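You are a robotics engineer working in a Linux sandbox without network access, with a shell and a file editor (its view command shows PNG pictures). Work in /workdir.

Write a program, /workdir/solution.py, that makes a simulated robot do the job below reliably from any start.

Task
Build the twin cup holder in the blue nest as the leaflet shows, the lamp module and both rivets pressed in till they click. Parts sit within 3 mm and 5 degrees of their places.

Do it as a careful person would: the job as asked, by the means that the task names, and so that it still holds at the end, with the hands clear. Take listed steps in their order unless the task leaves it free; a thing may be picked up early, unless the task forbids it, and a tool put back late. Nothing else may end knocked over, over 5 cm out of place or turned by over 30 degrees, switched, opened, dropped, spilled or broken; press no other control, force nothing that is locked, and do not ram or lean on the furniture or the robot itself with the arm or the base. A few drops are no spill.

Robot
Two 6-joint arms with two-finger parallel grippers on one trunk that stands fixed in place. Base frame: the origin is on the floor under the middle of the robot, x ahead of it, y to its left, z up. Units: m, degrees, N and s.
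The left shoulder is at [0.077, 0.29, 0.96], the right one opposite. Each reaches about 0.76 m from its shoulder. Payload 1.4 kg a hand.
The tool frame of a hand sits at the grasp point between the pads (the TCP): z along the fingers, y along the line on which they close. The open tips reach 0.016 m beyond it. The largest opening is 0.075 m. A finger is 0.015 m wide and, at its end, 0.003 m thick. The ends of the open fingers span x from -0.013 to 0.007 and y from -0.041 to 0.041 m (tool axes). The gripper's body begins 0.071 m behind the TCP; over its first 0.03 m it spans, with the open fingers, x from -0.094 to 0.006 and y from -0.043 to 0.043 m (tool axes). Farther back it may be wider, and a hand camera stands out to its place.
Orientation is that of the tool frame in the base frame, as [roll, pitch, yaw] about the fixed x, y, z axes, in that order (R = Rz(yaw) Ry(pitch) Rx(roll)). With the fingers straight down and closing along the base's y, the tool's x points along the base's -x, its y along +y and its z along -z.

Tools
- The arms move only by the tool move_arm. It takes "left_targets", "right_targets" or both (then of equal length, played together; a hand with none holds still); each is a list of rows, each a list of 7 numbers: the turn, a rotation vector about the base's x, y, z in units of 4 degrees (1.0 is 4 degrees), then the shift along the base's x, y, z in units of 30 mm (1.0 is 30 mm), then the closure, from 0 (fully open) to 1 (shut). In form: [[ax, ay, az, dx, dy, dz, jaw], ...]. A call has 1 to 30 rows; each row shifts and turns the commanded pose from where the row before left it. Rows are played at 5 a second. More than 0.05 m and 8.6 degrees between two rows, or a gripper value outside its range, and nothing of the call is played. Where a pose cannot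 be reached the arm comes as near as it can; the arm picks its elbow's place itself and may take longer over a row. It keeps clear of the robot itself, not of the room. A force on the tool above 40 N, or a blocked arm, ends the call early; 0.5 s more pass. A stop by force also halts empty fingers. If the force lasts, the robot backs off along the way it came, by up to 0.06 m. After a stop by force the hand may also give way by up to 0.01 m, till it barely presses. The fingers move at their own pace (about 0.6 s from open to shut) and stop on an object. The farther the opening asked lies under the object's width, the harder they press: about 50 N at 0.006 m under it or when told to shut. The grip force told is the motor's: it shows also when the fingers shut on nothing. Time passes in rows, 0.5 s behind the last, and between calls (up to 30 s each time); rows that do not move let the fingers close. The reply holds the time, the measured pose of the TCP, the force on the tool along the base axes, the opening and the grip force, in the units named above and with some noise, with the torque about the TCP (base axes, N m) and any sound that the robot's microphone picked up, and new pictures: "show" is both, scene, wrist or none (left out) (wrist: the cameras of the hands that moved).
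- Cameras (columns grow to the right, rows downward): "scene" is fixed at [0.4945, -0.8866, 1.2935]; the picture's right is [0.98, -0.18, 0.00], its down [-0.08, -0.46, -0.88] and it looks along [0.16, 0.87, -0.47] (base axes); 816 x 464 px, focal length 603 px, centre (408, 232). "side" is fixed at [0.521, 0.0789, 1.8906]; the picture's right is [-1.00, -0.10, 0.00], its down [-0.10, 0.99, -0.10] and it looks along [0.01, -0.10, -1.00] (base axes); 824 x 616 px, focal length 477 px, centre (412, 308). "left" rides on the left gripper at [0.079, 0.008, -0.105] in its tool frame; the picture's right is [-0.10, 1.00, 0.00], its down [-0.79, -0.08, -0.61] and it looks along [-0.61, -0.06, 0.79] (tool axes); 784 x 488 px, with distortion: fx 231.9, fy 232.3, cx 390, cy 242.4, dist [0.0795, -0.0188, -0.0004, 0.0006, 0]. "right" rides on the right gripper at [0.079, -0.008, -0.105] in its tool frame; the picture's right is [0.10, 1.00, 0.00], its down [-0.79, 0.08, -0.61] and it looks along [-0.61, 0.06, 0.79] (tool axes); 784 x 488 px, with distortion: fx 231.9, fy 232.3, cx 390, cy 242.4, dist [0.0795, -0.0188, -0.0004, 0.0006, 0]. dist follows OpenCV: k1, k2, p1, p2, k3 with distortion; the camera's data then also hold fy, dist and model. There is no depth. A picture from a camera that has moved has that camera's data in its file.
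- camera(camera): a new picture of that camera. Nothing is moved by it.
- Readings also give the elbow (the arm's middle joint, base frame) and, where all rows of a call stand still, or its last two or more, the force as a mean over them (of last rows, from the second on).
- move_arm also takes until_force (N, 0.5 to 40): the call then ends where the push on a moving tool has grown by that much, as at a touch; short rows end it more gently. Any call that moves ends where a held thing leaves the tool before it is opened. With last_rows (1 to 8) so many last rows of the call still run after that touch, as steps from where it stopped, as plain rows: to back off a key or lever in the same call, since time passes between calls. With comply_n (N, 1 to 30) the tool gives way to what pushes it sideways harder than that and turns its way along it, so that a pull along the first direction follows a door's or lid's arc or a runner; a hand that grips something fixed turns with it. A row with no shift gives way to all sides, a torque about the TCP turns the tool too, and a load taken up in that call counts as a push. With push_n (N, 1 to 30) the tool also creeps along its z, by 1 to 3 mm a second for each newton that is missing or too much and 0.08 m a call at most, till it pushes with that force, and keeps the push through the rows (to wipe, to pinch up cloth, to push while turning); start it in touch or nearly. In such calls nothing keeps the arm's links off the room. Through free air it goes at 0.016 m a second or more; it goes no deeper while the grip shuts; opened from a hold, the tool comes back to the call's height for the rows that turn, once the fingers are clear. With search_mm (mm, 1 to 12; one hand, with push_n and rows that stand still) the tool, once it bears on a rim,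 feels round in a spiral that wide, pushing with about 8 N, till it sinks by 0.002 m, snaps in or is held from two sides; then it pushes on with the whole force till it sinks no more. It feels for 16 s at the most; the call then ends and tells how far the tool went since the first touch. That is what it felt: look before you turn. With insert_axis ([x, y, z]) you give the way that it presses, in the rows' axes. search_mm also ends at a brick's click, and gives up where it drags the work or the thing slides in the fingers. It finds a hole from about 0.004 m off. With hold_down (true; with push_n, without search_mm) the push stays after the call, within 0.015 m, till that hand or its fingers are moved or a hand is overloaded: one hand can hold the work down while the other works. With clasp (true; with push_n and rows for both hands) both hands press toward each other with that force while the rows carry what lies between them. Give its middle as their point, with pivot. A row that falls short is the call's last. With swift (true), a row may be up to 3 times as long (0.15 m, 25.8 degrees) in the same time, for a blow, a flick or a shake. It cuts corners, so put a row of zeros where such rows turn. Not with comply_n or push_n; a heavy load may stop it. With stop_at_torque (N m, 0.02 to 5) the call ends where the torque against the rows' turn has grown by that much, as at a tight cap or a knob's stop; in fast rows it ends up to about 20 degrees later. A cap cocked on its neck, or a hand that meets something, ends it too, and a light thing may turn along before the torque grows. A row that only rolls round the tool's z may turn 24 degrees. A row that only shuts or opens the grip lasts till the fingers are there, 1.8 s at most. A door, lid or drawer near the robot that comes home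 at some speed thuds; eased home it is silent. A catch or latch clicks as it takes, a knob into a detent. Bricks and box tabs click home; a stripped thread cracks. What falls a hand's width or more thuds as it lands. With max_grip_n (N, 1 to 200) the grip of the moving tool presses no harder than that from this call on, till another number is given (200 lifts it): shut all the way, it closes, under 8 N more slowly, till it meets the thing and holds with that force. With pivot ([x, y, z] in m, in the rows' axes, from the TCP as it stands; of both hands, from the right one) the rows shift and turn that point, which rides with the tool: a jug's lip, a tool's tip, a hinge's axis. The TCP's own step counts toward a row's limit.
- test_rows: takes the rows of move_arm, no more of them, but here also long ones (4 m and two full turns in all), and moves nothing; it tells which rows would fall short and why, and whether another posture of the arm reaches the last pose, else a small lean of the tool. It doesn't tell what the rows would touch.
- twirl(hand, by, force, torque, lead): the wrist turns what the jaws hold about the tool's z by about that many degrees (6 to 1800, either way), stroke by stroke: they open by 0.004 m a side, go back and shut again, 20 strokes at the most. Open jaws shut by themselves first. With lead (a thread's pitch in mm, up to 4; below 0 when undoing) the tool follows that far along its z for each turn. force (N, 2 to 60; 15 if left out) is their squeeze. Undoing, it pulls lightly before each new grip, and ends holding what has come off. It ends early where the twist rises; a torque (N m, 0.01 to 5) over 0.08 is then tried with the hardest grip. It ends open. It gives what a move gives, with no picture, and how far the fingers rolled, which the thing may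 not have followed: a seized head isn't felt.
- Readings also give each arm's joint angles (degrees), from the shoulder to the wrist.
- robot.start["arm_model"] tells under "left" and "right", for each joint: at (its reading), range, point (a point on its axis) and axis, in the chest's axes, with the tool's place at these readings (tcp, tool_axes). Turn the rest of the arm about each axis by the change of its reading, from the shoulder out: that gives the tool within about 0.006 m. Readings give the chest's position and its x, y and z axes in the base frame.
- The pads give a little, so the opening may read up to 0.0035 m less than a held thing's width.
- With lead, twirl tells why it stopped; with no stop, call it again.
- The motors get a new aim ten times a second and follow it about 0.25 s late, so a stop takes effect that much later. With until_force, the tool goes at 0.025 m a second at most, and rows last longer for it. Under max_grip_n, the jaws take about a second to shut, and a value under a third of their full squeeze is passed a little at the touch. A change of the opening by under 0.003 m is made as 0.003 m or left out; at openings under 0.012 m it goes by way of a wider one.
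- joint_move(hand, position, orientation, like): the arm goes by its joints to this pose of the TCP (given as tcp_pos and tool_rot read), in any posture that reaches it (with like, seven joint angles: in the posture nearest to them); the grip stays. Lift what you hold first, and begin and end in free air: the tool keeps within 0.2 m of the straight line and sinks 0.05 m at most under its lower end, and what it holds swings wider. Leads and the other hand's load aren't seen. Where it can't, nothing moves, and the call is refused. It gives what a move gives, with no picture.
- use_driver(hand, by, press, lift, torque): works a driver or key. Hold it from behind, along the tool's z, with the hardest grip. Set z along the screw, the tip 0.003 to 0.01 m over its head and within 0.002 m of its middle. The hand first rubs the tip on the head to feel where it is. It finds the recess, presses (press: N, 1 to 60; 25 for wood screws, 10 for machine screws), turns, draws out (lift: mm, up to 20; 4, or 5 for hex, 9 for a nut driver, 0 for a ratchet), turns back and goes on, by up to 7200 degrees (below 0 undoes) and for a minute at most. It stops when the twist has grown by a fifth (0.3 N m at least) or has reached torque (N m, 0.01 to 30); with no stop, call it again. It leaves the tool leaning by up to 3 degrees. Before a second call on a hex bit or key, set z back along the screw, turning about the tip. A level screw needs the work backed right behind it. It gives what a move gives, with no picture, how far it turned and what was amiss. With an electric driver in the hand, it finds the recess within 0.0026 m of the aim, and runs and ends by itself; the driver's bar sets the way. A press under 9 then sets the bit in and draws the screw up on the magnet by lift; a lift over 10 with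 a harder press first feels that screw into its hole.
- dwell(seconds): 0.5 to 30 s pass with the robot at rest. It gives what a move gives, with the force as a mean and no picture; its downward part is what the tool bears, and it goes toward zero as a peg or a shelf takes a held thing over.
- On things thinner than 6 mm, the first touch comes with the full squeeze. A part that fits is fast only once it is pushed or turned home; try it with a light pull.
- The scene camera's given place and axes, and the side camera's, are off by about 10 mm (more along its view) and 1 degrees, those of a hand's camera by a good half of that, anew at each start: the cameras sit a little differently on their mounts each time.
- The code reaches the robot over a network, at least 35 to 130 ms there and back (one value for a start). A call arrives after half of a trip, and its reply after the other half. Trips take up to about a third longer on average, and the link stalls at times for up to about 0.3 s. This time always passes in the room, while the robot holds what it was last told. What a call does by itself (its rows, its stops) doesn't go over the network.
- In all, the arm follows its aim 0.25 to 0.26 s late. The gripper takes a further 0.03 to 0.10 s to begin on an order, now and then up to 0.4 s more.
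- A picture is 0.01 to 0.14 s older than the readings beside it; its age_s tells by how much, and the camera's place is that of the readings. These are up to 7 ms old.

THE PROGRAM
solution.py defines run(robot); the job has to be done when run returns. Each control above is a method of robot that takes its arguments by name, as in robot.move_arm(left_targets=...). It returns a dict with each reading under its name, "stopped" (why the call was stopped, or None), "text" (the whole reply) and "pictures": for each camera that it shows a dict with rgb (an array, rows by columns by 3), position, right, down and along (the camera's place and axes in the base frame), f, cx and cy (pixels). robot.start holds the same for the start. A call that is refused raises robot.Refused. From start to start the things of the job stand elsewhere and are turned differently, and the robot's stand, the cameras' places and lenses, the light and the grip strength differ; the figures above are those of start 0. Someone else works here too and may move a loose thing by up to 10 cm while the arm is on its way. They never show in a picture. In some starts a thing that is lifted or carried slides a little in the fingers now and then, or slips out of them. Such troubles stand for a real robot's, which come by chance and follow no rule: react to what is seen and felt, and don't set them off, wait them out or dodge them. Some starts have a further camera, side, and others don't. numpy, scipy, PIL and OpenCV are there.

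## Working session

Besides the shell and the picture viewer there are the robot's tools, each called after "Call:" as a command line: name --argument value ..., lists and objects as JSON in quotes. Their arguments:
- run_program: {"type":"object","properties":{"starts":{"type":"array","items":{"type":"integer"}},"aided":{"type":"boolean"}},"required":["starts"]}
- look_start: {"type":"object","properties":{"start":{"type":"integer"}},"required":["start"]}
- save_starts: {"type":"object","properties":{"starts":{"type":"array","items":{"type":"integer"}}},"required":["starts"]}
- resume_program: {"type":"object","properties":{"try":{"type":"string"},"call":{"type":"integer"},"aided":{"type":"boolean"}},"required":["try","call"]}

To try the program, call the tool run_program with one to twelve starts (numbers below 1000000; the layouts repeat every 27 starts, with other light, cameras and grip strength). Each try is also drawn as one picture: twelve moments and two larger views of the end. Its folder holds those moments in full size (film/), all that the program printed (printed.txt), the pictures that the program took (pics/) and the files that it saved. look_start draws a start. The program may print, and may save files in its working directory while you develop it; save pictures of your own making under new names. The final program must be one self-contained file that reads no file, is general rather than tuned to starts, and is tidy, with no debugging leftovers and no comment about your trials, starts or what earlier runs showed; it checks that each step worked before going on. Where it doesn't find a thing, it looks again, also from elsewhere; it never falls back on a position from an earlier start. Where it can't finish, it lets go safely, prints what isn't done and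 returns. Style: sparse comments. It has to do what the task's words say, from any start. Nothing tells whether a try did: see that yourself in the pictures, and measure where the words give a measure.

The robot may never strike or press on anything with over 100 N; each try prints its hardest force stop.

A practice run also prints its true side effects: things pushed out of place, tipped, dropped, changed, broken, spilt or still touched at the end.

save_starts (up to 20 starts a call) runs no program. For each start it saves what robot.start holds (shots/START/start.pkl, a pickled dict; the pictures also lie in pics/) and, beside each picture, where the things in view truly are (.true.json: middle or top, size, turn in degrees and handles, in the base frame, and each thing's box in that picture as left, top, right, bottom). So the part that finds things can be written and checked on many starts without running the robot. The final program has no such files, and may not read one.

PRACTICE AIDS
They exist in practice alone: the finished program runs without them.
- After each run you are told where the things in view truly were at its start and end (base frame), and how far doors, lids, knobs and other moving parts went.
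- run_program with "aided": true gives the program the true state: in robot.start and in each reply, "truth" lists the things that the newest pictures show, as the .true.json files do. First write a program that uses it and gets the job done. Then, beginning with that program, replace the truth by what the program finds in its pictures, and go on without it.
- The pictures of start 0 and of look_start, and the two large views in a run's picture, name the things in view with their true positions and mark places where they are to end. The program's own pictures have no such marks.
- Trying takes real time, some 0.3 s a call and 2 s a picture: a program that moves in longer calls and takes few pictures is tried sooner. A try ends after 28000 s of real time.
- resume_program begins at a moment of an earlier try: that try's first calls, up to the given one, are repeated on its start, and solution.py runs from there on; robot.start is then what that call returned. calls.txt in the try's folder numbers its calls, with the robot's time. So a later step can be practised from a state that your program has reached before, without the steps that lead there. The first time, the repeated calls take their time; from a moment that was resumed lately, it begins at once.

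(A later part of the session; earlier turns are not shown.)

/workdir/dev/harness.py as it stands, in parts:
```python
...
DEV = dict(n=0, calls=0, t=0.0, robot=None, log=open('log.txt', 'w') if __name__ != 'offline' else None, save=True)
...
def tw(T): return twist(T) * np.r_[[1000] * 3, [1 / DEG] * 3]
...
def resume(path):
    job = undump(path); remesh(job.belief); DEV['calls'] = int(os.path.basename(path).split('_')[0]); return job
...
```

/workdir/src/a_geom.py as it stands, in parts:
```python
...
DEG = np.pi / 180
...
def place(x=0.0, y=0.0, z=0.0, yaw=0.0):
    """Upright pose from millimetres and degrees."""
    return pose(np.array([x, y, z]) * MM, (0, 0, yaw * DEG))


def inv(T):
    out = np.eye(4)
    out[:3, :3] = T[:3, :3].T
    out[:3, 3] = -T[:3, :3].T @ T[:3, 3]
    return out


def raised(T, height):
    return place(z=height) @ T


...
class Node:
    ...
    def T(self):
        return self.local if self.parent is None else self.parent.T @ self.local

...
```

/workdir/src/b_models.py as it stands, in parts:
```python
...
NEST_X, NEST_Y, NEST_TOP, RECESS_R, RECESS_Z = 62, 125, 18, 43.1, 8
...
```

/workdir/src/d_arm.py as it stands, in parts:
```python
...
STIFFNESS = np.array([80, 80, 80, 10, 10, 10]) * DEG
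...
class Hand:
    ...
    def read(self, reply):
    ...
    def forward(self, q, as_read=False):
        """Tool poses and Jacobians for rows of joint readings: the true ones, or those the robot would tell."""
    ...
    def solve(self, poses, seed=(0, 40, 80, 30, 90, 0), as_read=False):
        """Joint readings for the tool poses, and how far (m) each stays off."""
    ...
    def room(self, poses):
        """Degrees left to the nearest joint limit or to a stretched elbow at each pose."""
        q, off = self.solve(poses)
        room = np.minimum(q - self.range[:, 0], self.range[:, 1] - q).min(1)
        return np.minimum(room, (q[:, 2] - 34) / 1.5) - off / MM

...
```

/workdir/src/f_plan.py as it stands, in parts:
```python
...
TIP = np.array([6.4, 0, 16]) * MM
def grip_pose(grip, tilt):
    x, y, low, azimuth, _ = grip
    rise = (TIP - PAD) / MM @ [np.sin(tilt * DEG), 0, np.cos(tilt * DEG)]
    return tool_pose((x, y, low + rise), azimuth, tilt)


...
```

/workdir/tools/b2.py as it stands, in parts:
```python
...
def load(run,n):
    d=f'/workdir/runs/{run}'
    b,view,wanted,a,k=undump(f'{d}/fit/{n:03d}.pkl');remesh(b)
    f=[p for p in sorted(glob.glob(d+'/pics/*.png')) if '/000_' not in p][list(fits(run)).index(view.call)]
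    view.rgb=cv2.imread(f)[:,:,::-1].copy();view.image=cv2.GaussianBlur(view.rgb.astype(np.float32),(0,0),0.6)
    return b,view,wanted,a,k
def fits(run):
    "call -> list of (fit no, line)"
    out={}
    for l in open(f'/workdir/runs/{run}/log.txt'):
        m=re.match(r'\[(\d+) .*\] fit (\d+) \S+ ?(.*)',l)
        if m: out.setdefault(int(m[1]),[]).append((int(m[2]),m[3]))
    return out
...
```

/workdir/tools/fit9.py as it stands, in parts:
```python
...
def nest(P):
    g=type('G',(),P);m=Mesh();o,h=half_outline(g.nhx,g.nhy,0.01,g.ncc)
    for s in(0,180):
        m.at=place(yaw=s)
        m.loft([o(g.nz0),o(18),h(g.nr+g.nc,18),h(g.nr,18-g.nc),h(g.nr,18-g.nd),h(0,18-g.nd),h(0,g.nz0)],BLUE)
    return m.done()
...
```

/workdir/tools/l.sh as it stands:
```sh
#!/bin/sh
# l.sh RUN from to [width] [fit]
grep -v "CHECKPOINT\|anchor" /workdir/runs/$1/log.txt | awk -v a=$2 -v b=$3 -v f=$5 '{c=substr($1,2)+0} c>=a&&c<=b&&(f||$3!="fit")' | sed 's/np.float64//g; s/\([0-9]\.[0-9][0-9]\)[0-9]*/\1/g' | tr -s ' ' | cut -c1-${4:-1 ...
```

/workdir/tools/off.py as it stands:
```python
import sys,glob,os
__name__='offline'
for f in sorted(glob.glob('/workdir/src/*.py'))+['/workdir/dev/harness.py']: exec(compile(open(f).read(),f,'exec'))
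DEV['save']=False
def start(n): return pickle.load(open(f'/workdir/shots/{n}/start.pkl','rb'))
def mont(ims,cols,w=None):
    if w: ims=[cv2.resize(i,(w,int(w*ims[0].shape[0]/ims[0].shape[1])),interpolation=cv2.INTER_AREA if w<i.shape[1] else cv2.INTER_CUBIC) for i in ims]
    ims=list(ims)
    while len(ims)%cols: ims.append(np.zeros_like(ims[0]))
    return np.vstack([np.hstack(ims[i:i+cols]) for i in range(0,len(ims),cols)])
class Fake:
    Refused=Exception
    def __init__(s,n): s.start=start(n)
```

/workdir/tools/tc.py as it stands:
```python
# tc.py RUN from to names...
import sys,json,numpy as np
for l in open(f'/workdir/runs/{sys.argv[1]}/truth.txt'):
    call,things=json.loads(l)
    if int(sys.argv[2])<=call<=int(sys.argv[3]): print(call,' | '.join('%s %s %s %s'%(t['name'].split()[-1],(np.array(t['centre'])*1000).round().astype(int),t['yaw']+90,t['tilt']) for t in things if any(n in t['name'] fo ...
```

```bash
cd /workdir && tools/l.sh 023_start21 287 294 200 fit | cut -c1-170; sed -n '287,293p' runs/023_start21/calls.txt; python3 - <<'E'
exec(open('/workdir/tools/b2.py').read())
DEV['log']=open('/dev/null','w')
c=resume(sorted(glob.glob('/workdir/runs/023_start21/ck/287*'))[0])
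for h in c.hands:
    for tilt in (44,38,32,26,20):
        hold=grip_pose((-NEST_X-3,0,5.5,0,0),tilt)
        P=[raised(c.nest.T@place(-14)@hold,z) for z in (58,0)]+[c.home@hold]
        print(h.name,tilt,h.room(P),h.solve(P)[0][1],h.solve(P)[0][2])
    print(h.range.T)
print(tw(c.nest.T),tw(c.home))
F=fits('023_start21');ims=[]
for call in (290,291):
    b,view,wanted,a,k=load('023_start21',F[call][0][0]);ims.append(view.rgb[::-1,::-1,::-1])
    print([tw(h.T) for h in b.slots if h.name=='tool'])
cv2.imwrite('v/m.png',mont(ims,2,600))
E
```

```text
[287 786s] fit 322 0.4s nest:162/0.10/0.7 mat:28/0.88/0.8 ring:36/0.72/0.7 rivet:38/0.87/0.7 housing:63/0.50/0.7 mat:71/0.93/0.6 ring:72/0.55/0.5 rivet:29/0.78/0.6 finger
[287 786s] RESULT rivet [ 1.93 0.13 -1.96 -0.02 -0.19 0.1 ] 29.32 0.77
[290 795s] fit 323 0.9s nest:145/0.13/4.9 ring:16/0.14/4.6 finger:12/0.00/4.4 housing:83/0.09/4.8 ring:16/0.08/3.7 rivet:8/0.58/3.7 finger:13/0.05/4.0 plate:252/0.41/4.0
[290 795s] fit 324 0.6s nest:234/0.17/1.2 ring:14/0.15/1.9 finger:13/0.79/1.3 housing:88/0.39/1.2 ring:12/0.54/1.1 rivet:36/0.49/2.7 finger:9/0.79/0.9 plate:288/0.63/1.4
[290 795s] fit 325 0.6s nest:214/0.20/1.3 ring:13/0.04/1.7 rivet:3/0.35/1.0 finger:14/0.22/1.2 housing:74/0.28/1.2 ring:14/0.51/0.4 rivet:8/0.02/0.8 finger:9/0.22/0.6 pla
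[290 795s] fit 326 0.7s nest:276/0.57/2.8 ring:15/0.43/3.6 finger:12/0.36/2.7 housing:179/0.62/2.9 ring:13/0.42/4.2 rivet:34/0.87/2.5 finger:3/0.33/4.2 finger:7/0.31/3.2 
[290 795s] fit 327 1.0s nest:279/0.56/9.4 ring:15/0.44/9.0 finger:11/0.31/9.4 housing:178/0.62/9.4 ring:13/0.44/9.3 rivet:30/0.87/9.1 finger:3/0.33/9.7 finger:7/0.31/9.6 
[290 795s] fit 328 0.9s nest:203/0.12/5.3 ring:13/0.07/4.4 finger:13/0.01/4.7 housing:82/0.16/5.2 ring:15/0.02/5.4 rivet:9/0.70/4.5 finger:10/0.08/5.3 plate:243/0.52/4.8
[290 795s] fetch miss 83.72 [ 0.64 2.55 1.46 3.5 -3.66 1.3 ]
[291 803s] fit 329 0.5s nest:194/0.56/2.0 ring:49/0.09/1.9 finger:7/0.00/2.0 finger:25/0.07/1.8 housing:343/0.12/2.0 ring:39/0.05/1.8 rivet:17/0.07/1.7 finger:8/0.24/1.9 
[291 803s] fit 330 0.5s nest:194/0.35/1.2 ring:26/0.14/1.4 finger:6/0.04/2.0 finger:27/0.07/1.5 housing:265/0.14/1.2 ring:24/0.01/0.6 rivet:17/0.10/1.0 finger:8/0.00/1.0 
[291 803s] fit 331 0.5s nest:213/0.45/2.1 ring:25/0.15/2.3 finger:9/0.06/1.9 finger:21/0.08/2.3 housing:186/0.08/2.2 ring:28/0.01/2.9 rivet:18/0.00/2.8 finger:7/0.15/2.9 
[291 803s] fit 332 0.5s nest:151/0.05/5.0 ring:25/0.04/3.8 finger:19/0.05/4.5 housing:246/0.26/5.0 ring:26/0.06/5.1 rivet:8/0.17/4.5 finger:14/0.10/5.3 plate:56/0.55/4.4 
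[291 803s] fit 333 0.6s nest:203/0.41/3.0 ring:68/0.06/3.0 finger:6/0.08/3.1 finger:30/0.10/3.3 housing:324/0.11/3.0 ring:54/0.02/2.8 rivet:17/0.05/3.1 finger:7/0.24/2.9 
[291 803s] fit 334 0.8s nest:146/0.05/6.9 ring:22/0.04/6.0 finger:19/0.01/6.9 housing:242/0.19/6.9 ring:26/0.00/7.5 rivet:18/0.21/7.1 finger:6/0.00/8.3 finger:14/0.18/7.7
[294 814s] TEXT ['heard: thud, thud, thud, thud']
[294 814s] fit 335 0.4s tray:195/0.52/15.8 tray:275/0.68/7.0
[294 814s] fit 336 0.2s tray:194/0.52/14.0 tray:274/0.74/6.2
[294 814s] fit 337 0.2s tray:189/0.43/14.2 tray:272/0.74/5.8
[294 814s] fit 338 0.3s tray:189/0.43/12.7 tray:272/0.74/6.7
[294 814s] fit 339 0.3s tray:198/0.78/4.0 tray:275/0.45/5.2
[294 814s] fit 340 0.3s tray:188/0.28/8.1 tray:276/0.65/9.2
[294 814s] fit 341 0.5s mat:59/0.00/4.1 ring:63/0.01/4.1 rivet:35/0.00/4.8 finger:21/0.00/5.1 finger:19/0.00/5.1 housing:65/0.00/3.6 mat:61/0.00/3.9 ring:74/0.00/3.9 rive
[294 814s] fit 342 0.8s nest:92/0.00/0.8 mat:53/0.00/3.9 ring:61/0.04/3.8 rivet:36/0.00/1.9 finger:17/0.00/6.5 finger:21/0.00/3.2 housing:130/0.01/0.8 mat:44/0.00/2.4 rin
[294 814s] fit 343 0.6s nest:6/0.00/3.7 mat:61/0.00/1.4 ring:63/0.02/1.4 rivet:36/0.00/3.5 finger:17/0.00/2.5 finger:20/0.00/1.9 housing:77/0.00/3.7 mat:56/0.00/6.5 ring:
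[294 814s] fit 344 0.6s mat:61/0.00/2.2 ring:67/0.00/2.2 rivet:37/0.00/3.1 finger:18/0.00/3.3 finger:23/0.00/1.4 housing:66/0.00/3.8 mat:57/0.00/6.5 ring:78/0.00/6.5 rive
287 785.6 s move_arm
288 789.1 s move_arm
289 789.9 s joint_move
290 795.0 s move_arm
291 803.2 s move_arm
292 810.3 s move_arm
293 811.1 s joint_move
left 44 [  50.34   48.11 -115.97] [ 48.61  33.06 126.89 -16.05 118.37  34.98] [28.5  99.04 20.   43.79 96.7   7.53]
left 38 [  55.78   53.01 -453.44] [ 46.7   33.26 121.99  -6.69 113.86  35.64] [ 28.21 104.3   20.    88.    95.67   8.02]
left 32 [  52.94   55.06 -484.74] [ 44.85  34.4  116.59   2.15 109.48  35.85] [ 27.92 108.03  20.    88.    94.63   8.38]
left 26 [  48.81   51.13 -488.85] [ 43.06  36.36 110.7   10.64 105.25  35.71] [ 27.64 113.5   20.    88.    93.59   8.63]
left 20 [  44.42   46.89 -506.85] [ 41.37  39.07 104.33  18.93 101.21  35.26] [ 27.38 117.02  20.    88.    92.58   8.77]
[[-148.  -88.    2.  -88.    2. -118.]
 [ 173.  118.  175.   88.  178.  118.]]
right 44 [  48.8    50.38 -234.86] [ 59.74  40.42 109.58   3.78 127.17  52.92] [ 32.26  79.94  23.56  41.87 120.6   38.1 ]
right 38 [  46.02   47.94 -402.16] [ 57.58  40.61 105.92  10.09 121.46  52.96] [ 31.02 101.22  20.    88.   116.08  39.32]
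right 32 [  42.99   45.19 -398.56] [ 55.42  41.47 101.79  16.21 115.84  52.61] [ 29.79 107.23  20.    88.   111.58  40.19]
right 26 [  39.69   42.12 -416.68] [ 53.27  42.98  97.18  22.26 110.37  51.95] [ 28.57 110.24  20.    88.   107.12  40.66]
right 20 [  36.08   38.7  -434.33] [ 51.18  45.12  92.04  28.35 105.07  51.04] [ 27.37 113.07  20.    88.   102.74  40.78]
[[-148.  -88.    2.  -88.    2. -118.]
 [ 173.  118.  175.   88.  178.  118.]]
[449.12  14.21 740.     0.     0.    -6.16] [729.45 -60.27 740.     0.     0.   -19.77]
[array([391.28,  14.34, 829.09,   2.63, 127.89,  -4.71]), array([ 331.62, -380.92,  983.85,    0.14,  171.46,   -1.24])]
[array([391.2 ,  20.51, 806.43,   4.19, 127.72,  -2.23]), array([ 331.39, -380.55,  983.76,    0.03,  171.46,   -1.08])]
```

View /workdir/v/m.png

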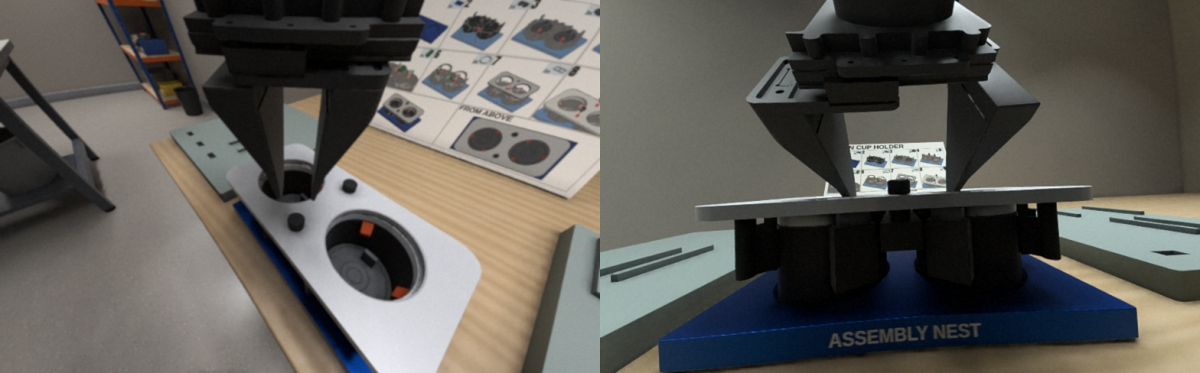

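```bash
cd /workdir && tools/l.sh 023_start17 158 168 120 | grep -v "TEXT \['st"; tools/l.sh 023_start17 53 58 120 ; python3 tools/tc.py 023_start17 52 56 mat; echo; tools/l.sh 023_start23 236 243 120; python3 tools/tc.py 023_start23 236 239 rivet; tools/l.sh 023_start23 262 276 120| grep -v "TEXT \['st"; tools/l.sh 023_start24 231 238 120;python3 tools/tc.py 023_start24 232 234 rivet;
```

```text
[158 413s] shaken [-0.4 0.03 5.66 -0.13 -0.15 0. ]
[159 414s] seen [-0.02 0.25 5.8 -0.09 -0.3 -0.07] ERR [ 0.8 -0.2 1.2 1. ]
[160 416s] press 7 [1.2 1. 8.8] [ 0.05 2.69 1.44 0.16 0.04 -0.1 ] [-0.81 -0.23 -3.39 0.1 -0.3 0.04]
[161 417s] press 13 [ 1.3 1.1 12.8] [ 0.09 4.51 2.44 0.74 0.05 -0.09] [-0.3 -0.73 -1.68 0.2 -0.19 0.05]
[162 418s] STOPPED stopped in row 3 (right hand): the force on the tool passed its limit at 40 N (the readings are from 
[162 418s] TEXT ['heard: snap', 'stopped in row 3 (right hand): the force on the tool passed its limit at 40 N (the read
[162 418s] press 18 [1.3 1.2 1.6] [0. 0. 0. 0. 0. 0.] [-0.69 -0.54 -0.25 0.12 -0.1 0.15]
[166 425s] RESULT lamp [-0.05 -0.35 0.61 -0.22 0.21 -0.17] 65.13 0.81
[166 425s] INSTALL ring left 1.25 (0, 40.8, 1, 0, 3.7) 10.0 0.0 29.99
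[54 143s] LOST mat
[57 152s] seek mat ((85.87), (0.89)) [ 26.26 -15.31 0.01 -0.02 0.24 -2.28]
[57 152s] INSTALL mat right 4.25 (22.5, 0, 9, 0, 14) 34.0 0.0 0.0
52 mat [449  47 764] 0.0 0 | mat [ 509 -206  774] -4.0 0
53 mat [449  47 764] 0.0 0 | mat [ 509 -206  774] -4.0 0
54 mat [449  47 764] 0.0 0 | mat [ 534 -223  774] -6.0 0
55 mat [449  47 764] 0.0 0 | mat [ 534 -223  774] -6.0 0
56 mat [449  47 764] 0.0 0 | mat [ 534 -223  774] -6.0 0

[238 590s] LOST rivet
[241 595s] seek rivet ((36.54), (0.92)) [ 0.63 -0.08 -0. -0.02 0.04 3.04]
[241 595s] INSTALL rivet right 2.75 (0, 0, 2, 0, 16) 22.0 0.0 0.0
[243 600s] fetch miss 30.05 [ 0.33 0.7 0.59 -0.72 0.64 0.5 ]
236 rivet [493  88 821] -30.0 0 | rivet [ 555 -316  758] 2.0 0
237 rivet [493  88 821] -30.0 0 | rivet [ 555 -316  758] 2.0 0
238 rivet [493  88 821] -30.0 0 | rivet [ 555 -316  758] 2.0 0
239 rivet [493  88 821] -30.0 0 | rivet [ 555 -316  758] 2.0 0
[263 645s] RESULT rivet [ 1.4 0.19 -0.31 -0.23 -0.27 0.41] 33.79 0.90
[266 655s] fetch miss 25.08 [ 0.23 0.65 0.54 -0.84 0.56 0.59]
[267 661s] fetch miss 2.04 [ 0.34 0.63 0.24 -0.42 0.82 0.76]
[268 664s] fetch miss 1.74 [ 0.3 0.57 0.27 -0.51 0.78 0.71]
[269 666s] slide [453. 83.31 740. 0. 0. 0.46] 8 [-0.52 0.61 -0.68 -0.29 -0.21 -0.41] [-0. -0. 0. -0. 0. -0.] [-3.7 3.4 2
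[270 668s] slide [462.15 82.95 740. 0. 0. -1.11] 10.47 [ -3.28 0.47 -4.3 -12.78 4.06 -0.99] [ 0.61 -0.65 2.18 -1.34 2.93
[271 669s] slide [464.58 82.24 740. 0. 0. -2.56] 13.58 [ -4.22 0.85 -5.5 -17.05 4.9 -1.31] [-0.54 -0.79 1.45 -1.63 3.68 
[272 671s] STOPPED stopped in row 5 (left hand): the force on the tool passed its limit at 40 N (the readings are from a
[275 677s] nest at [465.13 81.36 740. 0. 0. -2.16]
[233 580s] LOST rivet
[236 584s] seek rivet ((35.57), (0.94)) [ 0.41 0.32 -0.01 0.01 0.04 -12.71]
[236 584s] INSTALL rivet right 3.38 (0, 0, 2, 0, 16) 25.0 0.0 15.00
[238 590s] fetch miss 29.20 [ 0.28 0.78 0.37 -0.56 0.57 0.52]
232 rivet [511  91 821] -30.0 0 | rivet [ 542 -311  758] -4.0 0
233 rivet [511  91 821] -30.0 0 | rivet [ 542 -311  758] -4.0 0
234 rivet [511  91 821] -30.0 0 | rivet [ 542 -311  758] -4.0 0
```

```bash
cd /workdir && for s in 23 18; do tools/l.sh 023_start$s 220 300 250 | grep slide | sed 's/\[ *[-0-9. ]*\] \[ *\([-0-9. ]*\)\] \[/[\1] [/' | head -12 | cut -c1-150; done; python3 - <<'E'
exec(open('/workdir/tools/b2.py').read())
DEV['log']=open('/dev/null','w')
c=resume(sorted(glob.glob('/workdir/runs/023_start23/ck/*'))[-1])
h=c.hands[0]
for tilt in (30,44,52):
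  for x in (0,150):
    hold=grip_pose((-NEST_X-3,0,5.5,0,0),tilt)
    q=h.solve([place(453+x,83,740)@hold])[0][0];(T,),(J,)=h.forward([q])
    r=T[:3,:3]@TIP;Jv=J[:3]+np.cross(J[3:].T,r).T
    C=Jv@np.diag(DEG/STIFFNESS)@Jv.T;print(tilt,x,(np.linalg.inv(C)/1000).round(2).tolist(),h.room([T]))
E
```

```text
[269 666s] slide [453. 83.31 740. 0. 0. 0.46] 8 [-0. -0. 0. -0. 0. -0.] [-3.7 3.4 2.6]
[270 668s] slide [462.15 82.95 740. 0. 0. -1.11] 10.47 [0.61 -0.65 2.18 -1.34 2.93 1.38] [-27.1 8.2 12.6]
[271 669s] slide [464.58 82.24 740. 0. 0. -2.56] 13.58 [-0.54 -0.79 1.45 -1.63 3.68 1.7 ] [-31.6 4.3 11.9]
[279 694s] slide [465.11 81.36 740. 0. 0. -2.15] 8 [-0. -0. 0. -0. 0. -0.] [-3.7 2.9 -0.7]
[280 696s] slide [515.69 81.08 740. 0. 0. -0.65] 6.53 [-9.36 0.4 -11.03 0.62 -3.15 -0.6 ] [-10.1 -0.7 7.3]
[281 697s] slide [560.18 78.89 740. 0. 0. -0.46] 5.67 [-11.23 0.24 -13.07 0.17 -3.41 -0.19] [-12.6 4. 3.3]
[282 699s] slide [599.82 76.16 740. 0. 0. -0.53] 5.29 [-11.05 0.26 -12.72 0.22 -2.91 -0.24] [-15.6 3.1 4.6]
[283 700s] slide [639.36 75.21 740. 0. 0. -0.6 ] 5.0 [-11.49 0.22 -13.01 0.12 -2.42 -0.14] [-14. 2.4 2.8]
[291 725s] slide [626.88 73.62 740. 0. 0. -0.46] 8 [-0. -0. 0. -0. 0. -0.] [-8.5 2.9 3.4]
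[292 726s] slide [660.54 89.43 740. 0. 0. 0.67] 6.59 [-10.08 -0.22 -11.72 -0.69 -3.03 0.61] [-13.4 2.7 4.8]
[226 563s] slide [447.21 -34.82 740. 0. 0. -0.88] 8 [-0. 0. 0. 0. 0. 0.] [-3.9 -2.6 2.4]
[227 564s] slide [484.03 -24.46 740. 0. 0. 2. ] 7.71 [-3.68 -0.49 -4.03 -1.06 -0.43 1.01] [-10.3 -1.3 1.4]
[228 566s] slide [517. -17.98 740. 0. 0. 5.4 ] 7.88 [-3.72 -0.22 -4.13 -0.41 -0.59 0.39] [-13.5 -5.4 2.8]
[229 568s] slide [564.37 -16.64 740. 0. 0. 6.29] 6.76 [-12.31 -0.35 -14.11 -0.44 -3.31 0.44] [-12.9 -5.1 5.3]
[230 569s] slide [614.8 -7.69 740. 0. 0. 9.34] 5.27 [-15.7 -0.48 -18.03 -0.65 -4.6 0.63] [-13.9 -4. 3.6]
30 0 [[0.29, -0.02, -0.36], [-0.02, 0.17, 0.14], [-0.36, 0.14, 0.85]] [53.25]
30 150 [[0.24, -0.02, -0.22], [-0.02, 0.15, 0.07], [-0.22, 0.07, 0.43]] [32.16]
44 0 [[0.61, -0.08, -0.68], [-0.08, 0.18, 0.2], [-0.68, 0.2, 1.1]] [41.25]
44 150 [[0.48, -0.07, -0.43], [-0.07, 0.16, 0.12], [-0.43, 0.12, 0.58]] [44.26]
52 0 [[0.85, -0.11, -0.84], [-0.11, 0.18, 0.21], [-0.84, 0.21, 1.11]] [35.7]
52 150 [[0.71, -0.12, -0.6], [-0.12, 0.16, 0.15], [-0.6, 0.15, 0.66]] [49.5]
```

```bash
cd /workdir && tools/l.sh 023_start21 7 10 130 fit | grep -v TEXT; python3 tools/tc.py 023_start21 6 10 nest; sed -n '7,10p' runs/023_start21/calls.txt; tools/l.sh 023_start23 238 238 130 fit;  tools/l.sh 023_start24 233 233 130 fit; python3 - <<'E'
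exec(open('/workdir/tools/b2.py').read())
DEV['log']=open('/dev/null','w')
ims=[]
for run,call in (('023_start21',9),('023_start23',238),('023_start24',233)):
    F=fits(run)
    if call not in F: call=max(k for k in F if k<call)
    im=cv2.imread(f'/workdir/runs/{run}/fit/{F[call][0][0]:03d}.jpg');ims.append(im[::-1,::-1][:,300:1300])
cv2.imwrite('v/m.png',mont(ims,3,520))
E
```

```text
[9 22s] fit 15 0.6s nest:743/0.03/2.9
[9 22s] fit 16 0.4s nest:645/0.07/23.4
[9 22s] fit 17 0.3s nest:621/0.08/27.5
[9 22s] fit 18 0.3s nest:490/0.60/52.4
[9 22s] fit 19 0.2s nest:488/0.61/52.0
[9 22s] fit 20 0.3s nest:498/0.53/48.8
[9 22s] fetch miss 85.45 [ 0.22 0.84 0.42 -0.6 0.52 0.49]
[10 28s] STOPPED stopped in row 13 (left hand): the arm was blocked (hand on something outside); the commanded pose is now the mea
6 nest [625   0 749] -6.0 0
7 nest [625   0 749] -6.0 0
8 nest [625   0 749] -6.0 0
9 nest [693 -23 749] -17.0 0
10 nest [709 -28 749] -15.0 0
7 17.1 s move_arm
8 17.9 s joint_move
9 22.1 s move_arm
10 28.2 s move_arm
[238 590s] fit 199 0.2s tray:282/0.78/4.3 rivet:34/0.33/3.0
[238 590s] LOST rivet
[233 580s] fit 197 0.2s tray:312/0.79/4.3 rivet:36/0.33/3.3
[233 580s] LOST rivet
```

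View /workdir/v/m.png

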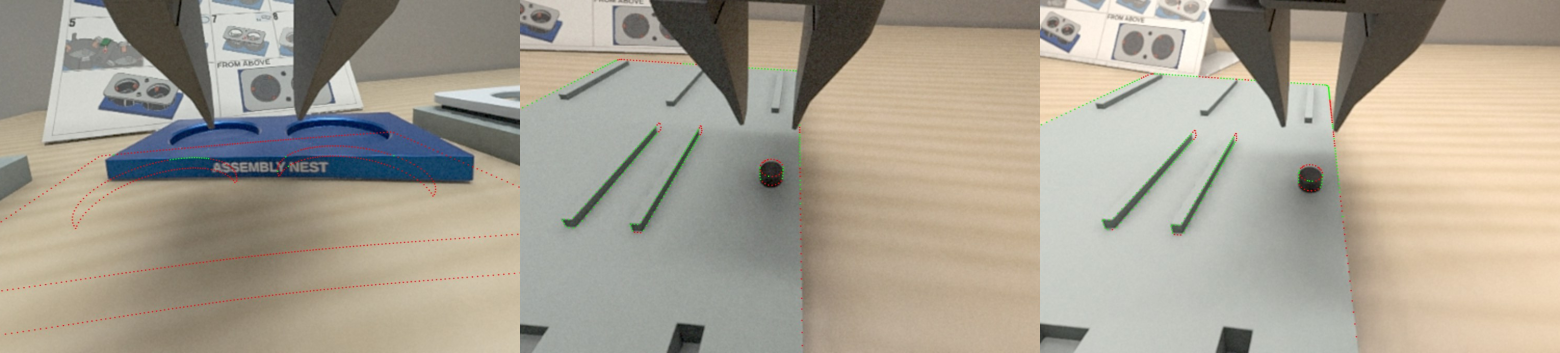

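```bash
cd /workdir && ls && wc -l src/*.py dev/*.py && cat go.sh mk.sh
```

```text
__pycache__
dev
go.sh
mk.sh
old
pics
runs
shots
solution.py
src
start0
tools
v
  152 src/a_geom.py
  137 src/b_models.py
  300 src/c_vision.py
  195 src/d_arm.py
  198 src/e_cell.py
   91 src/f_plan.py
  365 src/g_job.py
   30 dev/base0.py
   25 dev/base1.py
   31 dev/base2.py
   14 dev/ex1.py
   22 dev/ex2.py
   17 dev/ex3.py
   28 dev/ex4.py
   33 dev/ex5.py
   31 dev/ex6.py
   78 dev/harness.py
   33 dev/kin.py
   64 dev/pmodels.py
    8 dev/t1.py
   23 dev/t2.py
   26 dev/t3.py
   18 dev/t4.py
   22 dev/t5.py
 1941 total
#!/bin/sh
# go.sh RUN CALL UPTO : builds the dev solution that resumes from that run's checkpoint (RUN '-' = from the start)
cd /workdir
./mk.sh ${4:-t4}
if [ "$1" = "-" ]; then echo "FROM=None;UPTO=$3" >> solution.py; else f=$(ls /workdir/runs/$1*/ck/$(printf %03d $2)_*); echo "FROM='$f';UPTO=$3" >> solution.py; echo $f; fi
#!/bin/sh
# mk.sh [dev file]: builds solution.py
cd /workdir
if [ -n "$1" ]; then cat src/*.py dev/harness.py dev/$1.py > solution.py; else cat src/*.py > solution.py; fi
python3 -m py_compile solution.py
```

```bash
cd /workdir && cat src/g_job.py
```

```text
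def level(T, height):
    return place(*T[:2, 3] / MM, height / MM, yaw_of(T))


def towards(T, goal, shift, turn):
    """The pose that lies at most so many millimetres and degrees from T on the way to the goal."""
    way, angle = (goal[:3, 3] - T[:3, 3]) / MM, yaw_of(inv(T) @ goal)
    way *= min(1, shift / max(norm(way), 1e-6))
    return place(*way) @ T @ place(yaw=np.clip(angle, -turn, turn))


def astray(part, T):
    """How far (mm) the part's corners lie sideways from where they would be at the pose T."""
    return norm((apply(part.T, part.mesh.V) - apply(T, part.mesh.V))[:, :2]).max() / MM


def height_over(part, T):
    return (inv(T) @ part.T)[2, 3] / MM


def nearest_turn(part, T):
    """The pose T, turned by the part's symmetry to match the part best."""
    return min((T @ turn for turn in KINDS[part.name].turns), key=lambda to: abs(yaw_of(inv(to) @ part.T)))


def sits_at(part, T):
    off = inv(nearest_turn(part, T)) @ part.T
    turned = abs(yaw_of(off)) > 4 and len(KINDS[part.name].turns) <= 2
    return norm(off[:2, 3]) < 2.7 * MM and off[2, 3] < 2.5 * MM and lean_of(off) < 4 and not turned


class Handling(Cell):
    """Finding, taking and letting go."""

    def relief(self):
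        return Relief([b for b in self.belief.bodies if not any(hand.tool in b.lineage() for hand in self.hands)])

    def park(self, hand):
        goal = tool_pose((330, hand.side * 380, 980), 0, 10)
        if norm((goal - hand.tool.T)[:3, 3]) > 40 * MM:
            hand.travel(goal)

    def make_way(self, hand):
        for other in self.hands:
            if other is not hand:
                self.park(other)
        self.anchor(hand)

    def withdraw(self, hand):
        """Takes the hand straight up from whatever it was doing."""
        if hand.held is None and hand.closure > 0.99:
            hand.open_to(hand.gap + 8)
            hand.pause(2)
        hand.rise(max(15, (CLEAR_Z + hand.hang() - hand.tool.T[2, 3]) / MM))
        self.play(touching=True)

    def overlook(self, hand, thing, k):
        """A picture of the place where the thing was, from the k-th viewpoint."""
        x, y, _ = thing.T[:3, 3] / MM
        back, aside, up = ((30, 0, 930), (80, 70, 950), (90, -60, 990), (0, 40, 990))[k]
        point = np.array([np.clip(x - back, 290, 470), hand.side * max(hand.side * y + aside, 20), up])
        views = [tool_pose(point - [shy, 0, 0], np.arctan2(y - point[1], 250) / DEG, tilt)
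                 for shy in (0, 30, 60) for tilt in (12, 22, 32)]
        self.make_way(hand)
        if hand.held is None:
            hand.open_to(75)
        hand.travel(views[np.minimum(hand.room(views), 15).argmax()])
        hand.pause(2)
        return self.picture(hand)

    def seek_nest(self, hand):
        for k in range(4):
            view = self.overlook(hand, self.nest, k)
            self.fit_scene(hand, view, [body for tray in self.trays.values() for body in self.around(tray)])
            if self.find_nest(view):
                say('nest at', tw(self.nest.T))
                return
        raise GiveUp("the nest was not found again")

    def seek(self, hand, part):
        """Looks for a part round its last known place."""
        others = [b for b in self.belief.bodies if b is not part and b.name not in ("jaw", "palm")]
        for k in range(4):
            view, last = self.overlook(hand, part, k), part.local
            part.local = place(z=-500)
            self.fit_scene(hand, view, others)
            part.local = last
            state = self.belief.state()
            self.belief.reset(part, spread((40, 40, 0.5), (1, 1, 20)))
            sweep = grid(x=(112, 3.5), y=(112, 3.5), yaw=(20, 5) if len(KINDS[part.name].turns) <= 2 else (0, 1)), 3, 4
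            outline = self.belief.best_fit(view, [part], part, spread(0, 0), [sweep], 0.65)
            say('seek', part.name, outline.agreement(part), tw(inv(last) @ part.local))
            if outline.agreement(part)[1] > 0.5 and all(norm((part.T - b.T)[:3, 3]) > 12 * MM for b in self.parts(part.name)
                                                         if b is not part):
                return
            self.belief.restore(state)
        raise GiveUp(f"a {part.name} was not found again")

    def hover(self, hand, thing, hold, height):
        """Brings the tool that far over its pose `hold` on the thing, watching the thing."""
        hand.travel(raised(thing.T @ hold, height + 50))
        hand.settle(raised(thing.T @ hold, height + 26))
        for k in range(5):
            count, share = self.look(hand, thing).agreement(thing)
            if share < 0.35 and count > 10:
                raise Lost(thing)
            miss = norm((hand.tool.T - raised(thing.T @ hold, height))[:3, 3]) / MM
            say('fetch miss', miss, hand.lead)
            if miss < 2 or k == 4:
                break
            hand.settle(raised(thing.T @ hold, height))

    def fetch(self, hand, part, grip, tilt):
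        """Lowers the open fingers round a part and grips it."""
        hold = grip_pose(grip, tilt)
        self.make_way(hand)
        hand.open_to(grip[4] + KINDS[part.name].play)
        self.hover(hand, part, hold, part.mesh.V[:, 2].max() / MM - grip[2] + 4)
        hand.plunge(part.T @ hold)
        self.play(touching=True)
        say('at part', tw(inv(part.T @ hold) @ hand.tool.T))
        for _ in range(2):
            if (hand.tool.T - part.T @ hold)[2, 3] > 2.5 * MM:
                hand.top_up(part.T @ hold)
                self.play(touching=True)
                say('topped', tw(inv(part.T @ hold) @ hand.tool.T))
        if (hand.tool.T - part.T @ hold)[2, 3] > 4.5 * MM:
            raise Blocked()
        hand.open_to(0)
        hand.pause(2)
        self.play(touching=True)
        say('gap', hand.gap)
        if abs(hand.gap + 0.7 - grip[4]) > min(3, grip[4] / 2):
            raise Lost(part)
        hand.grip.local, hand.idle_lead, hand.picked_at = pose(PAD), hand.lead, (part.parent, part.local)
        ideal = inv(hold @ pose(PAD))
        off = twist(part.pose_in(hand.grip) @ inv(ideal)) * [1, 0, 1, 0, 1, 0]
        part.parent, part.local, hand.held = hand.grip, pose(off[:3], off[3:]) @ ideal, part
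        self.belief.reset(part, spread(0, 0))
        self.belief.reset(hand.grip, spread((1, 0.5, 1), (0.7, 2, 0.7)))
        if part.name == "mat":
            part.mesh = mat_mesh((hand.gap + 0.3) / 15)

    def let_go(self, hand, parent, play=7):
        part, hand.held, hand.lead = hand.held, None, hand.idle_lead
        hand.bear(hand.q, np.zeros(3))
        hand.pause()
        hand.open_to(hand.gap + play + 1 + 2 * (part.name in ("mat", "plate")))
        hand.pause(2)
        part.hang_on(parent)
        self.belief.reset(part, spread(1.5, 2))
        if part.name == "mat":
            part.mesh = mat_mesh()
        self.play(touching=True)
        hand.rise(45)


class Job(Handling):
    def __init__(self, robot):
        super().__init__(robot)
        self.housing, self.home, self.fitted = self.parts("housing")[0], None, []

    def slide_nest(self, hand, goal, force, lift):
        """Slides the nest, which goes with the hand, along the table."""
        hold = hand.tool.pose_in(self.nest)
        heading = unit((goal - self.nest.T)[:3, 3])
        for _ in range(20):
            here = level(hand.tool.T @ inv(hold), TABLE_Z)
            way = (goal - here)[:3, 3]
            say('slide', tw(here), force, hand.last - hand.q, tw(inv(here @ hold) @ hand.tool.T), hand.force)
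            if way @ heading < 8 * MM:
                break
            target = towards(here, goal, 35, abs(yaw_of(inv(here) @ goal)) * 45 * MM / norm(way))
            hand.bear(hand.solve([target @ hold], hand.q)[0][0], force * (unit(way) + [0, 0, lift]), 5)
            if self.play(touching=True)["stopped"]:
                break
            force = np.clip(force + 0.1 * (target @ hold - hand.tool.T)[:3, 3] @ unit(way) / MM, 5, 20)

    def draw_nest(self):
        """Draws the nest to the table's front, where the hands can work on it from above."""
        corners = [apply(self.trays[h].T, np.array([TRAY_FRONT, -h.side * TRAY_SIDE, 0]) * MM) for h in self.hands]
        x, y, _ = np.mean(corners, 0) / MM
        goal = place(max(440, x + 25), y, TABLE_Z / MM)
        for _ in range(6):
            off = inv(goal) @ self.nest.T
            if self.home is not None and off[0, 3] < 20 * MM and abs(off[1, 3]) < 30 * MM and abs(yaw_of(off)) < 8:
                break
            relief = self.relief()
            options = [(*choose_grip(hand, self.nest, goal, relief)[:3], hand) for hand in self.hands]
            cost, grip, tilt, hand = min(options, key=lambda option: option[0])
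            say('nest', hand.name, cost, grip, tilt, tw(goal))
            if cost > 50:
                break
            try:
                self.fetch(hand, self.nest, grip, tilt)
                if self.home is None:
                    self.home = level(self.nest.T, TABLE_Z)
                # As it slides, the nest turns square to the jaws.
                self.nest.local = self.nest.local @ place(yaw=grip[3])
                self.slide_nest(hand, goal, 11, 0.55)
                self.let_go(hand, None, 18)
            except (Lost, Blocked):
                self.withdraw(hand)
            self.seek_nest(hand)
        if self.nest.T[0, 3] > goal[0, 3] + 60 * MM:
            raise GiveUp("the nest could not be brought within reach")

    def return_nest(self):
        """Pushes the nest back to where it stood, with the open fingertips on its front face."""
        hold = grip_pose((-NEST_X - 3, 0, 5.5, 0, 0), 44)
        for _ in range(4):
            if self.home is None or (self.home - self.nest.T)[0, 3] < 25 * MM:
                break
            hand = max(self.hands, key=lambda hand: hand.room([self.nest.T @ hold, self.home @ hold]).min())
            try:
                self.make_way(hand)
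                hand.open_to(75)
                self.hover(hand, self.nest, place(-14) @ hold, 8)
                hand.plunge(self.nest.T @ place(-14) @ hold)
                hand.slide(self.nest.T @ hold, 5)
                self.play(touching=True)
                touch = hand.tool.pose_in(self.nest)
                self.slide_nest(hand, self.home @ place(-8), 8, 0.2)
                self.nest.local = level(hand.tool.T @ inv(touch), TABLE_Z)
                hand.bear(hand.solve([self.nest.T @ place(-25, 0, 8) @ hold], hand.q)[0][0], np.zeros(3), 4)
                hand.slide(self.nest.T @ place(-45, 0, 100) @ hold)
                self.play(touching=True)
            except (Lost, Blocked):
                self.withdraw(hand)
            self.seek_nest(hand)

    def shake(self, hand, goal):
        """Bears lightly down on the held part while circling, so that it finds its way in."""
        q = hand.solve([goal], hand.q)[0][0]
        hand.bear(q, np.array([0, 0, -4]))
        for angle in np.arange(12) * 60 * DEG:
            hand.bear(q, np.array([1.2 * np.cos(angle), 1.2 * np.sin(angle), -4]), 1)
        hand.bear(q, np.array([0, 0, -3]), 1)
        self.play(touching=True)

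    def lower(self, hand, parent, seat, nudge):
        """Lines the held part up over its seat and puts it in; tells whether it went in."""
        part, kind = hand.held, KINDS[hand.held.name]

        def over(height):
            return raised(parent.T @ seat @ nudge, height) @ hand.tool.pose_in(part)

        hand.settle(over(kind.entry + 26))
        self.look(hand, parent)
        for k in range(7):
            hand.settle(over(kind.entry + 5))
            self.look(hand, parent)
            say('place miss', astray(part, parent.T @ seat @ nudge).round(2), tw(inv(parent.T @ seat) @ part.T), hand.lead, 'grip', tw(inv(pose(PAD)) @ hand.grip.local), 'ERR', err(part, parent))
            if astray(part, parent.T @ seat @ nudge) < 0.9 + 0.15 * k:
                break
        hand.plunge(over(-1))
        self.play(touching=True)
        say('plunged', tw(inv(parent.T @ seat) @ part.T))
        if height_over(part, parent.T @ seat) > 1.5 and part.name not in ("ring", "plate"):
            self.shake(hand, over(height_over(part, parent.T @ seat) - 2))
            say('shaken', tw(inv(parent.T @ seat) @ part.T))
        self.look(hand, parent)
        say('seen', tw(inv(parent.T @ seat) @ part.T), 'ERR', err(part, parent))
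        return height_over(part, parent.T @ seat) < kind.caught

    def press(self, hand, goal, clicks):
        """Presses straight down, harder and harder, till there has been a further click."""
        q = hand.solve([goal], hand.q)[0][0]
        for force in (7, 13, 18, 22, 26, 30, 34):
            if self.clicks > clicks:
                break
            hand.bear(q, np.array([0, 0, -force]))
            stopped = self.play(touching=True)["stopped"]
            say('press', force, hand.force, hand.last - hand.q, tw(inv(goal) @ hand.tool.T))
            if stopped:
                break
        hand.bear(hand.q, np.array([0, 0, -1]))
        self.play(touching=True)

    def tamp(self, hand, part, seat, clicks):
        """Presses a part that stands in its hole home with the shut fingertips."""
        top = part.mesh.V[:, 2].max() / MM
        holds = [inv(part.T) @ pose(part.T[:3, 3]) @ grip_pose((5, 0, top, 0, 0), tilt) for tilt in TILTS]
        hold = holds[np.minimum(hand.room([part.T @ hold for hold in holds]), 10).argmax()]
        hand.open_to(0)
        self.hover(hand, part, hold, 4)
        hand.plunge(part.T @ hold)
        self.press(hand, nearest_turn(part, seat) @ hold, clicks)
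        hand.rise(45)

    def deliver(self, hand, parent, seat):
        """Takes the held part to its seat and leaves it there."""
        part, clicks = hand.held, self.clicks
        hand.rise(30)
        hand.travel(raised(parent.T @ seat, KINDS[part.name].entry + 50) @ hand.tool.pose_in(part))
        for x, y in ((0, 0), (0, 0), (-1.3, 0), (1.3, 0), (0, 1.3), (0, -1.3), (0, 0)):
            if self.lower(hand, parent, seat, place(x, y)):
                break
            hand.rise(25)
        else:
            raise GiveUp(f"a {part.name} would not go in")
        if part.name in SNAPPING:
            self.press(hand, parent.T @ seat @ hand.tool.pose_in(part), clicks)
            self.look(hand, parent)
        self.let_go(hand, parent)

    def choose(self, owner, parts, seat):
        """The hand and part that suit a seat best, with the grip, the tilt and the turns at both ends."""
        relief, options = self.relief(), []
        for hand in sorted(self.hands, key=lambda hand: hand is not owner):
            for part in parts:
                if not options or min(option[0] for option in options) > 8:
                    options.append((*choose_grip(hand, part, seat, relief), hand, part))
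        cost, *choice = min(options, key=lambda option: option[0])
        say('INSTALL', parts[0].name, choice[4].name, cost, choice[0], choice[1], yaw_of(choice[2]), yaw_of(choice[3]))
        if cost > 50:
            raise GiveUp(f"a {parts[0].name} lies where it cannot be taken")
        return choice

    def install(self, owner, name, parent, seat):
        """Fits one part, trying again till it is seen in its seat."""
        parts = [part for part in dict.fromkeys(self.kits[owner] + self.parts(name))
                 if part.name == name and part not in self.fitted]
        hand, clicks = owner, self.clicks
        for _ in range(8):
            try:
                if hand.held is None:
                    grip, tilt, turn, twirl, hand, part = self.choose(hand, parts, parent.T @ seat)
                    part.local, seat, parts = part.local @ turn, seat @ twirl, [part]
                    self.fetch(hand, part, grip, tilt)
                self.deliver(hand, parent, seat)
                count, share = self.look(hand, parent).agreement(part)
                say('RESULT', name, tw(inv(seat) @ part.local), count, share)
                if share < 0.35 and count > 15:
                    raise Lost(part)
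                for _ in range(2):
                    if name in SNAPPING and self.clicks == clicks and astray(part, parent.T @ seat) < 4:
                        self.tamp(hand, part, parent.T @ seat, clicks)
                if self.clicks > clicks if name in SNAPPING else sits_at(part, parent.T @ seat):
                    self.fitted.append(part)
                    return
            except Blocked:
                say('BLOCKED')
                for each in self.hands:
                    self.withdraw(each)
                self.anchor(hand)
            except Lost as lost:
                say('LOST', lost.args[0].name)
                self.withdraw(hand)
                if lost.args[0] is parent:
                    self.seek_nest(hand)
                else:
                    self.seek(hand, part)
        raise GiveUp(f"a {name} could not be fitted")

    def steps(self):
        """The leaflet's order of work."""
        left, right = self.hands
        steps = [(left, "housing", self.nest, place(z=RECESS_Z))]
        for name in ("mat", "finger", "lamp", "ring", "plate", "rivet"):
            for hand in [right] if name in ("lamp", "plate") else self.hands:
                steps += [(hand, name, self.housing, seat) for seat in seats(hand.side)[name]]
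        return steps
```

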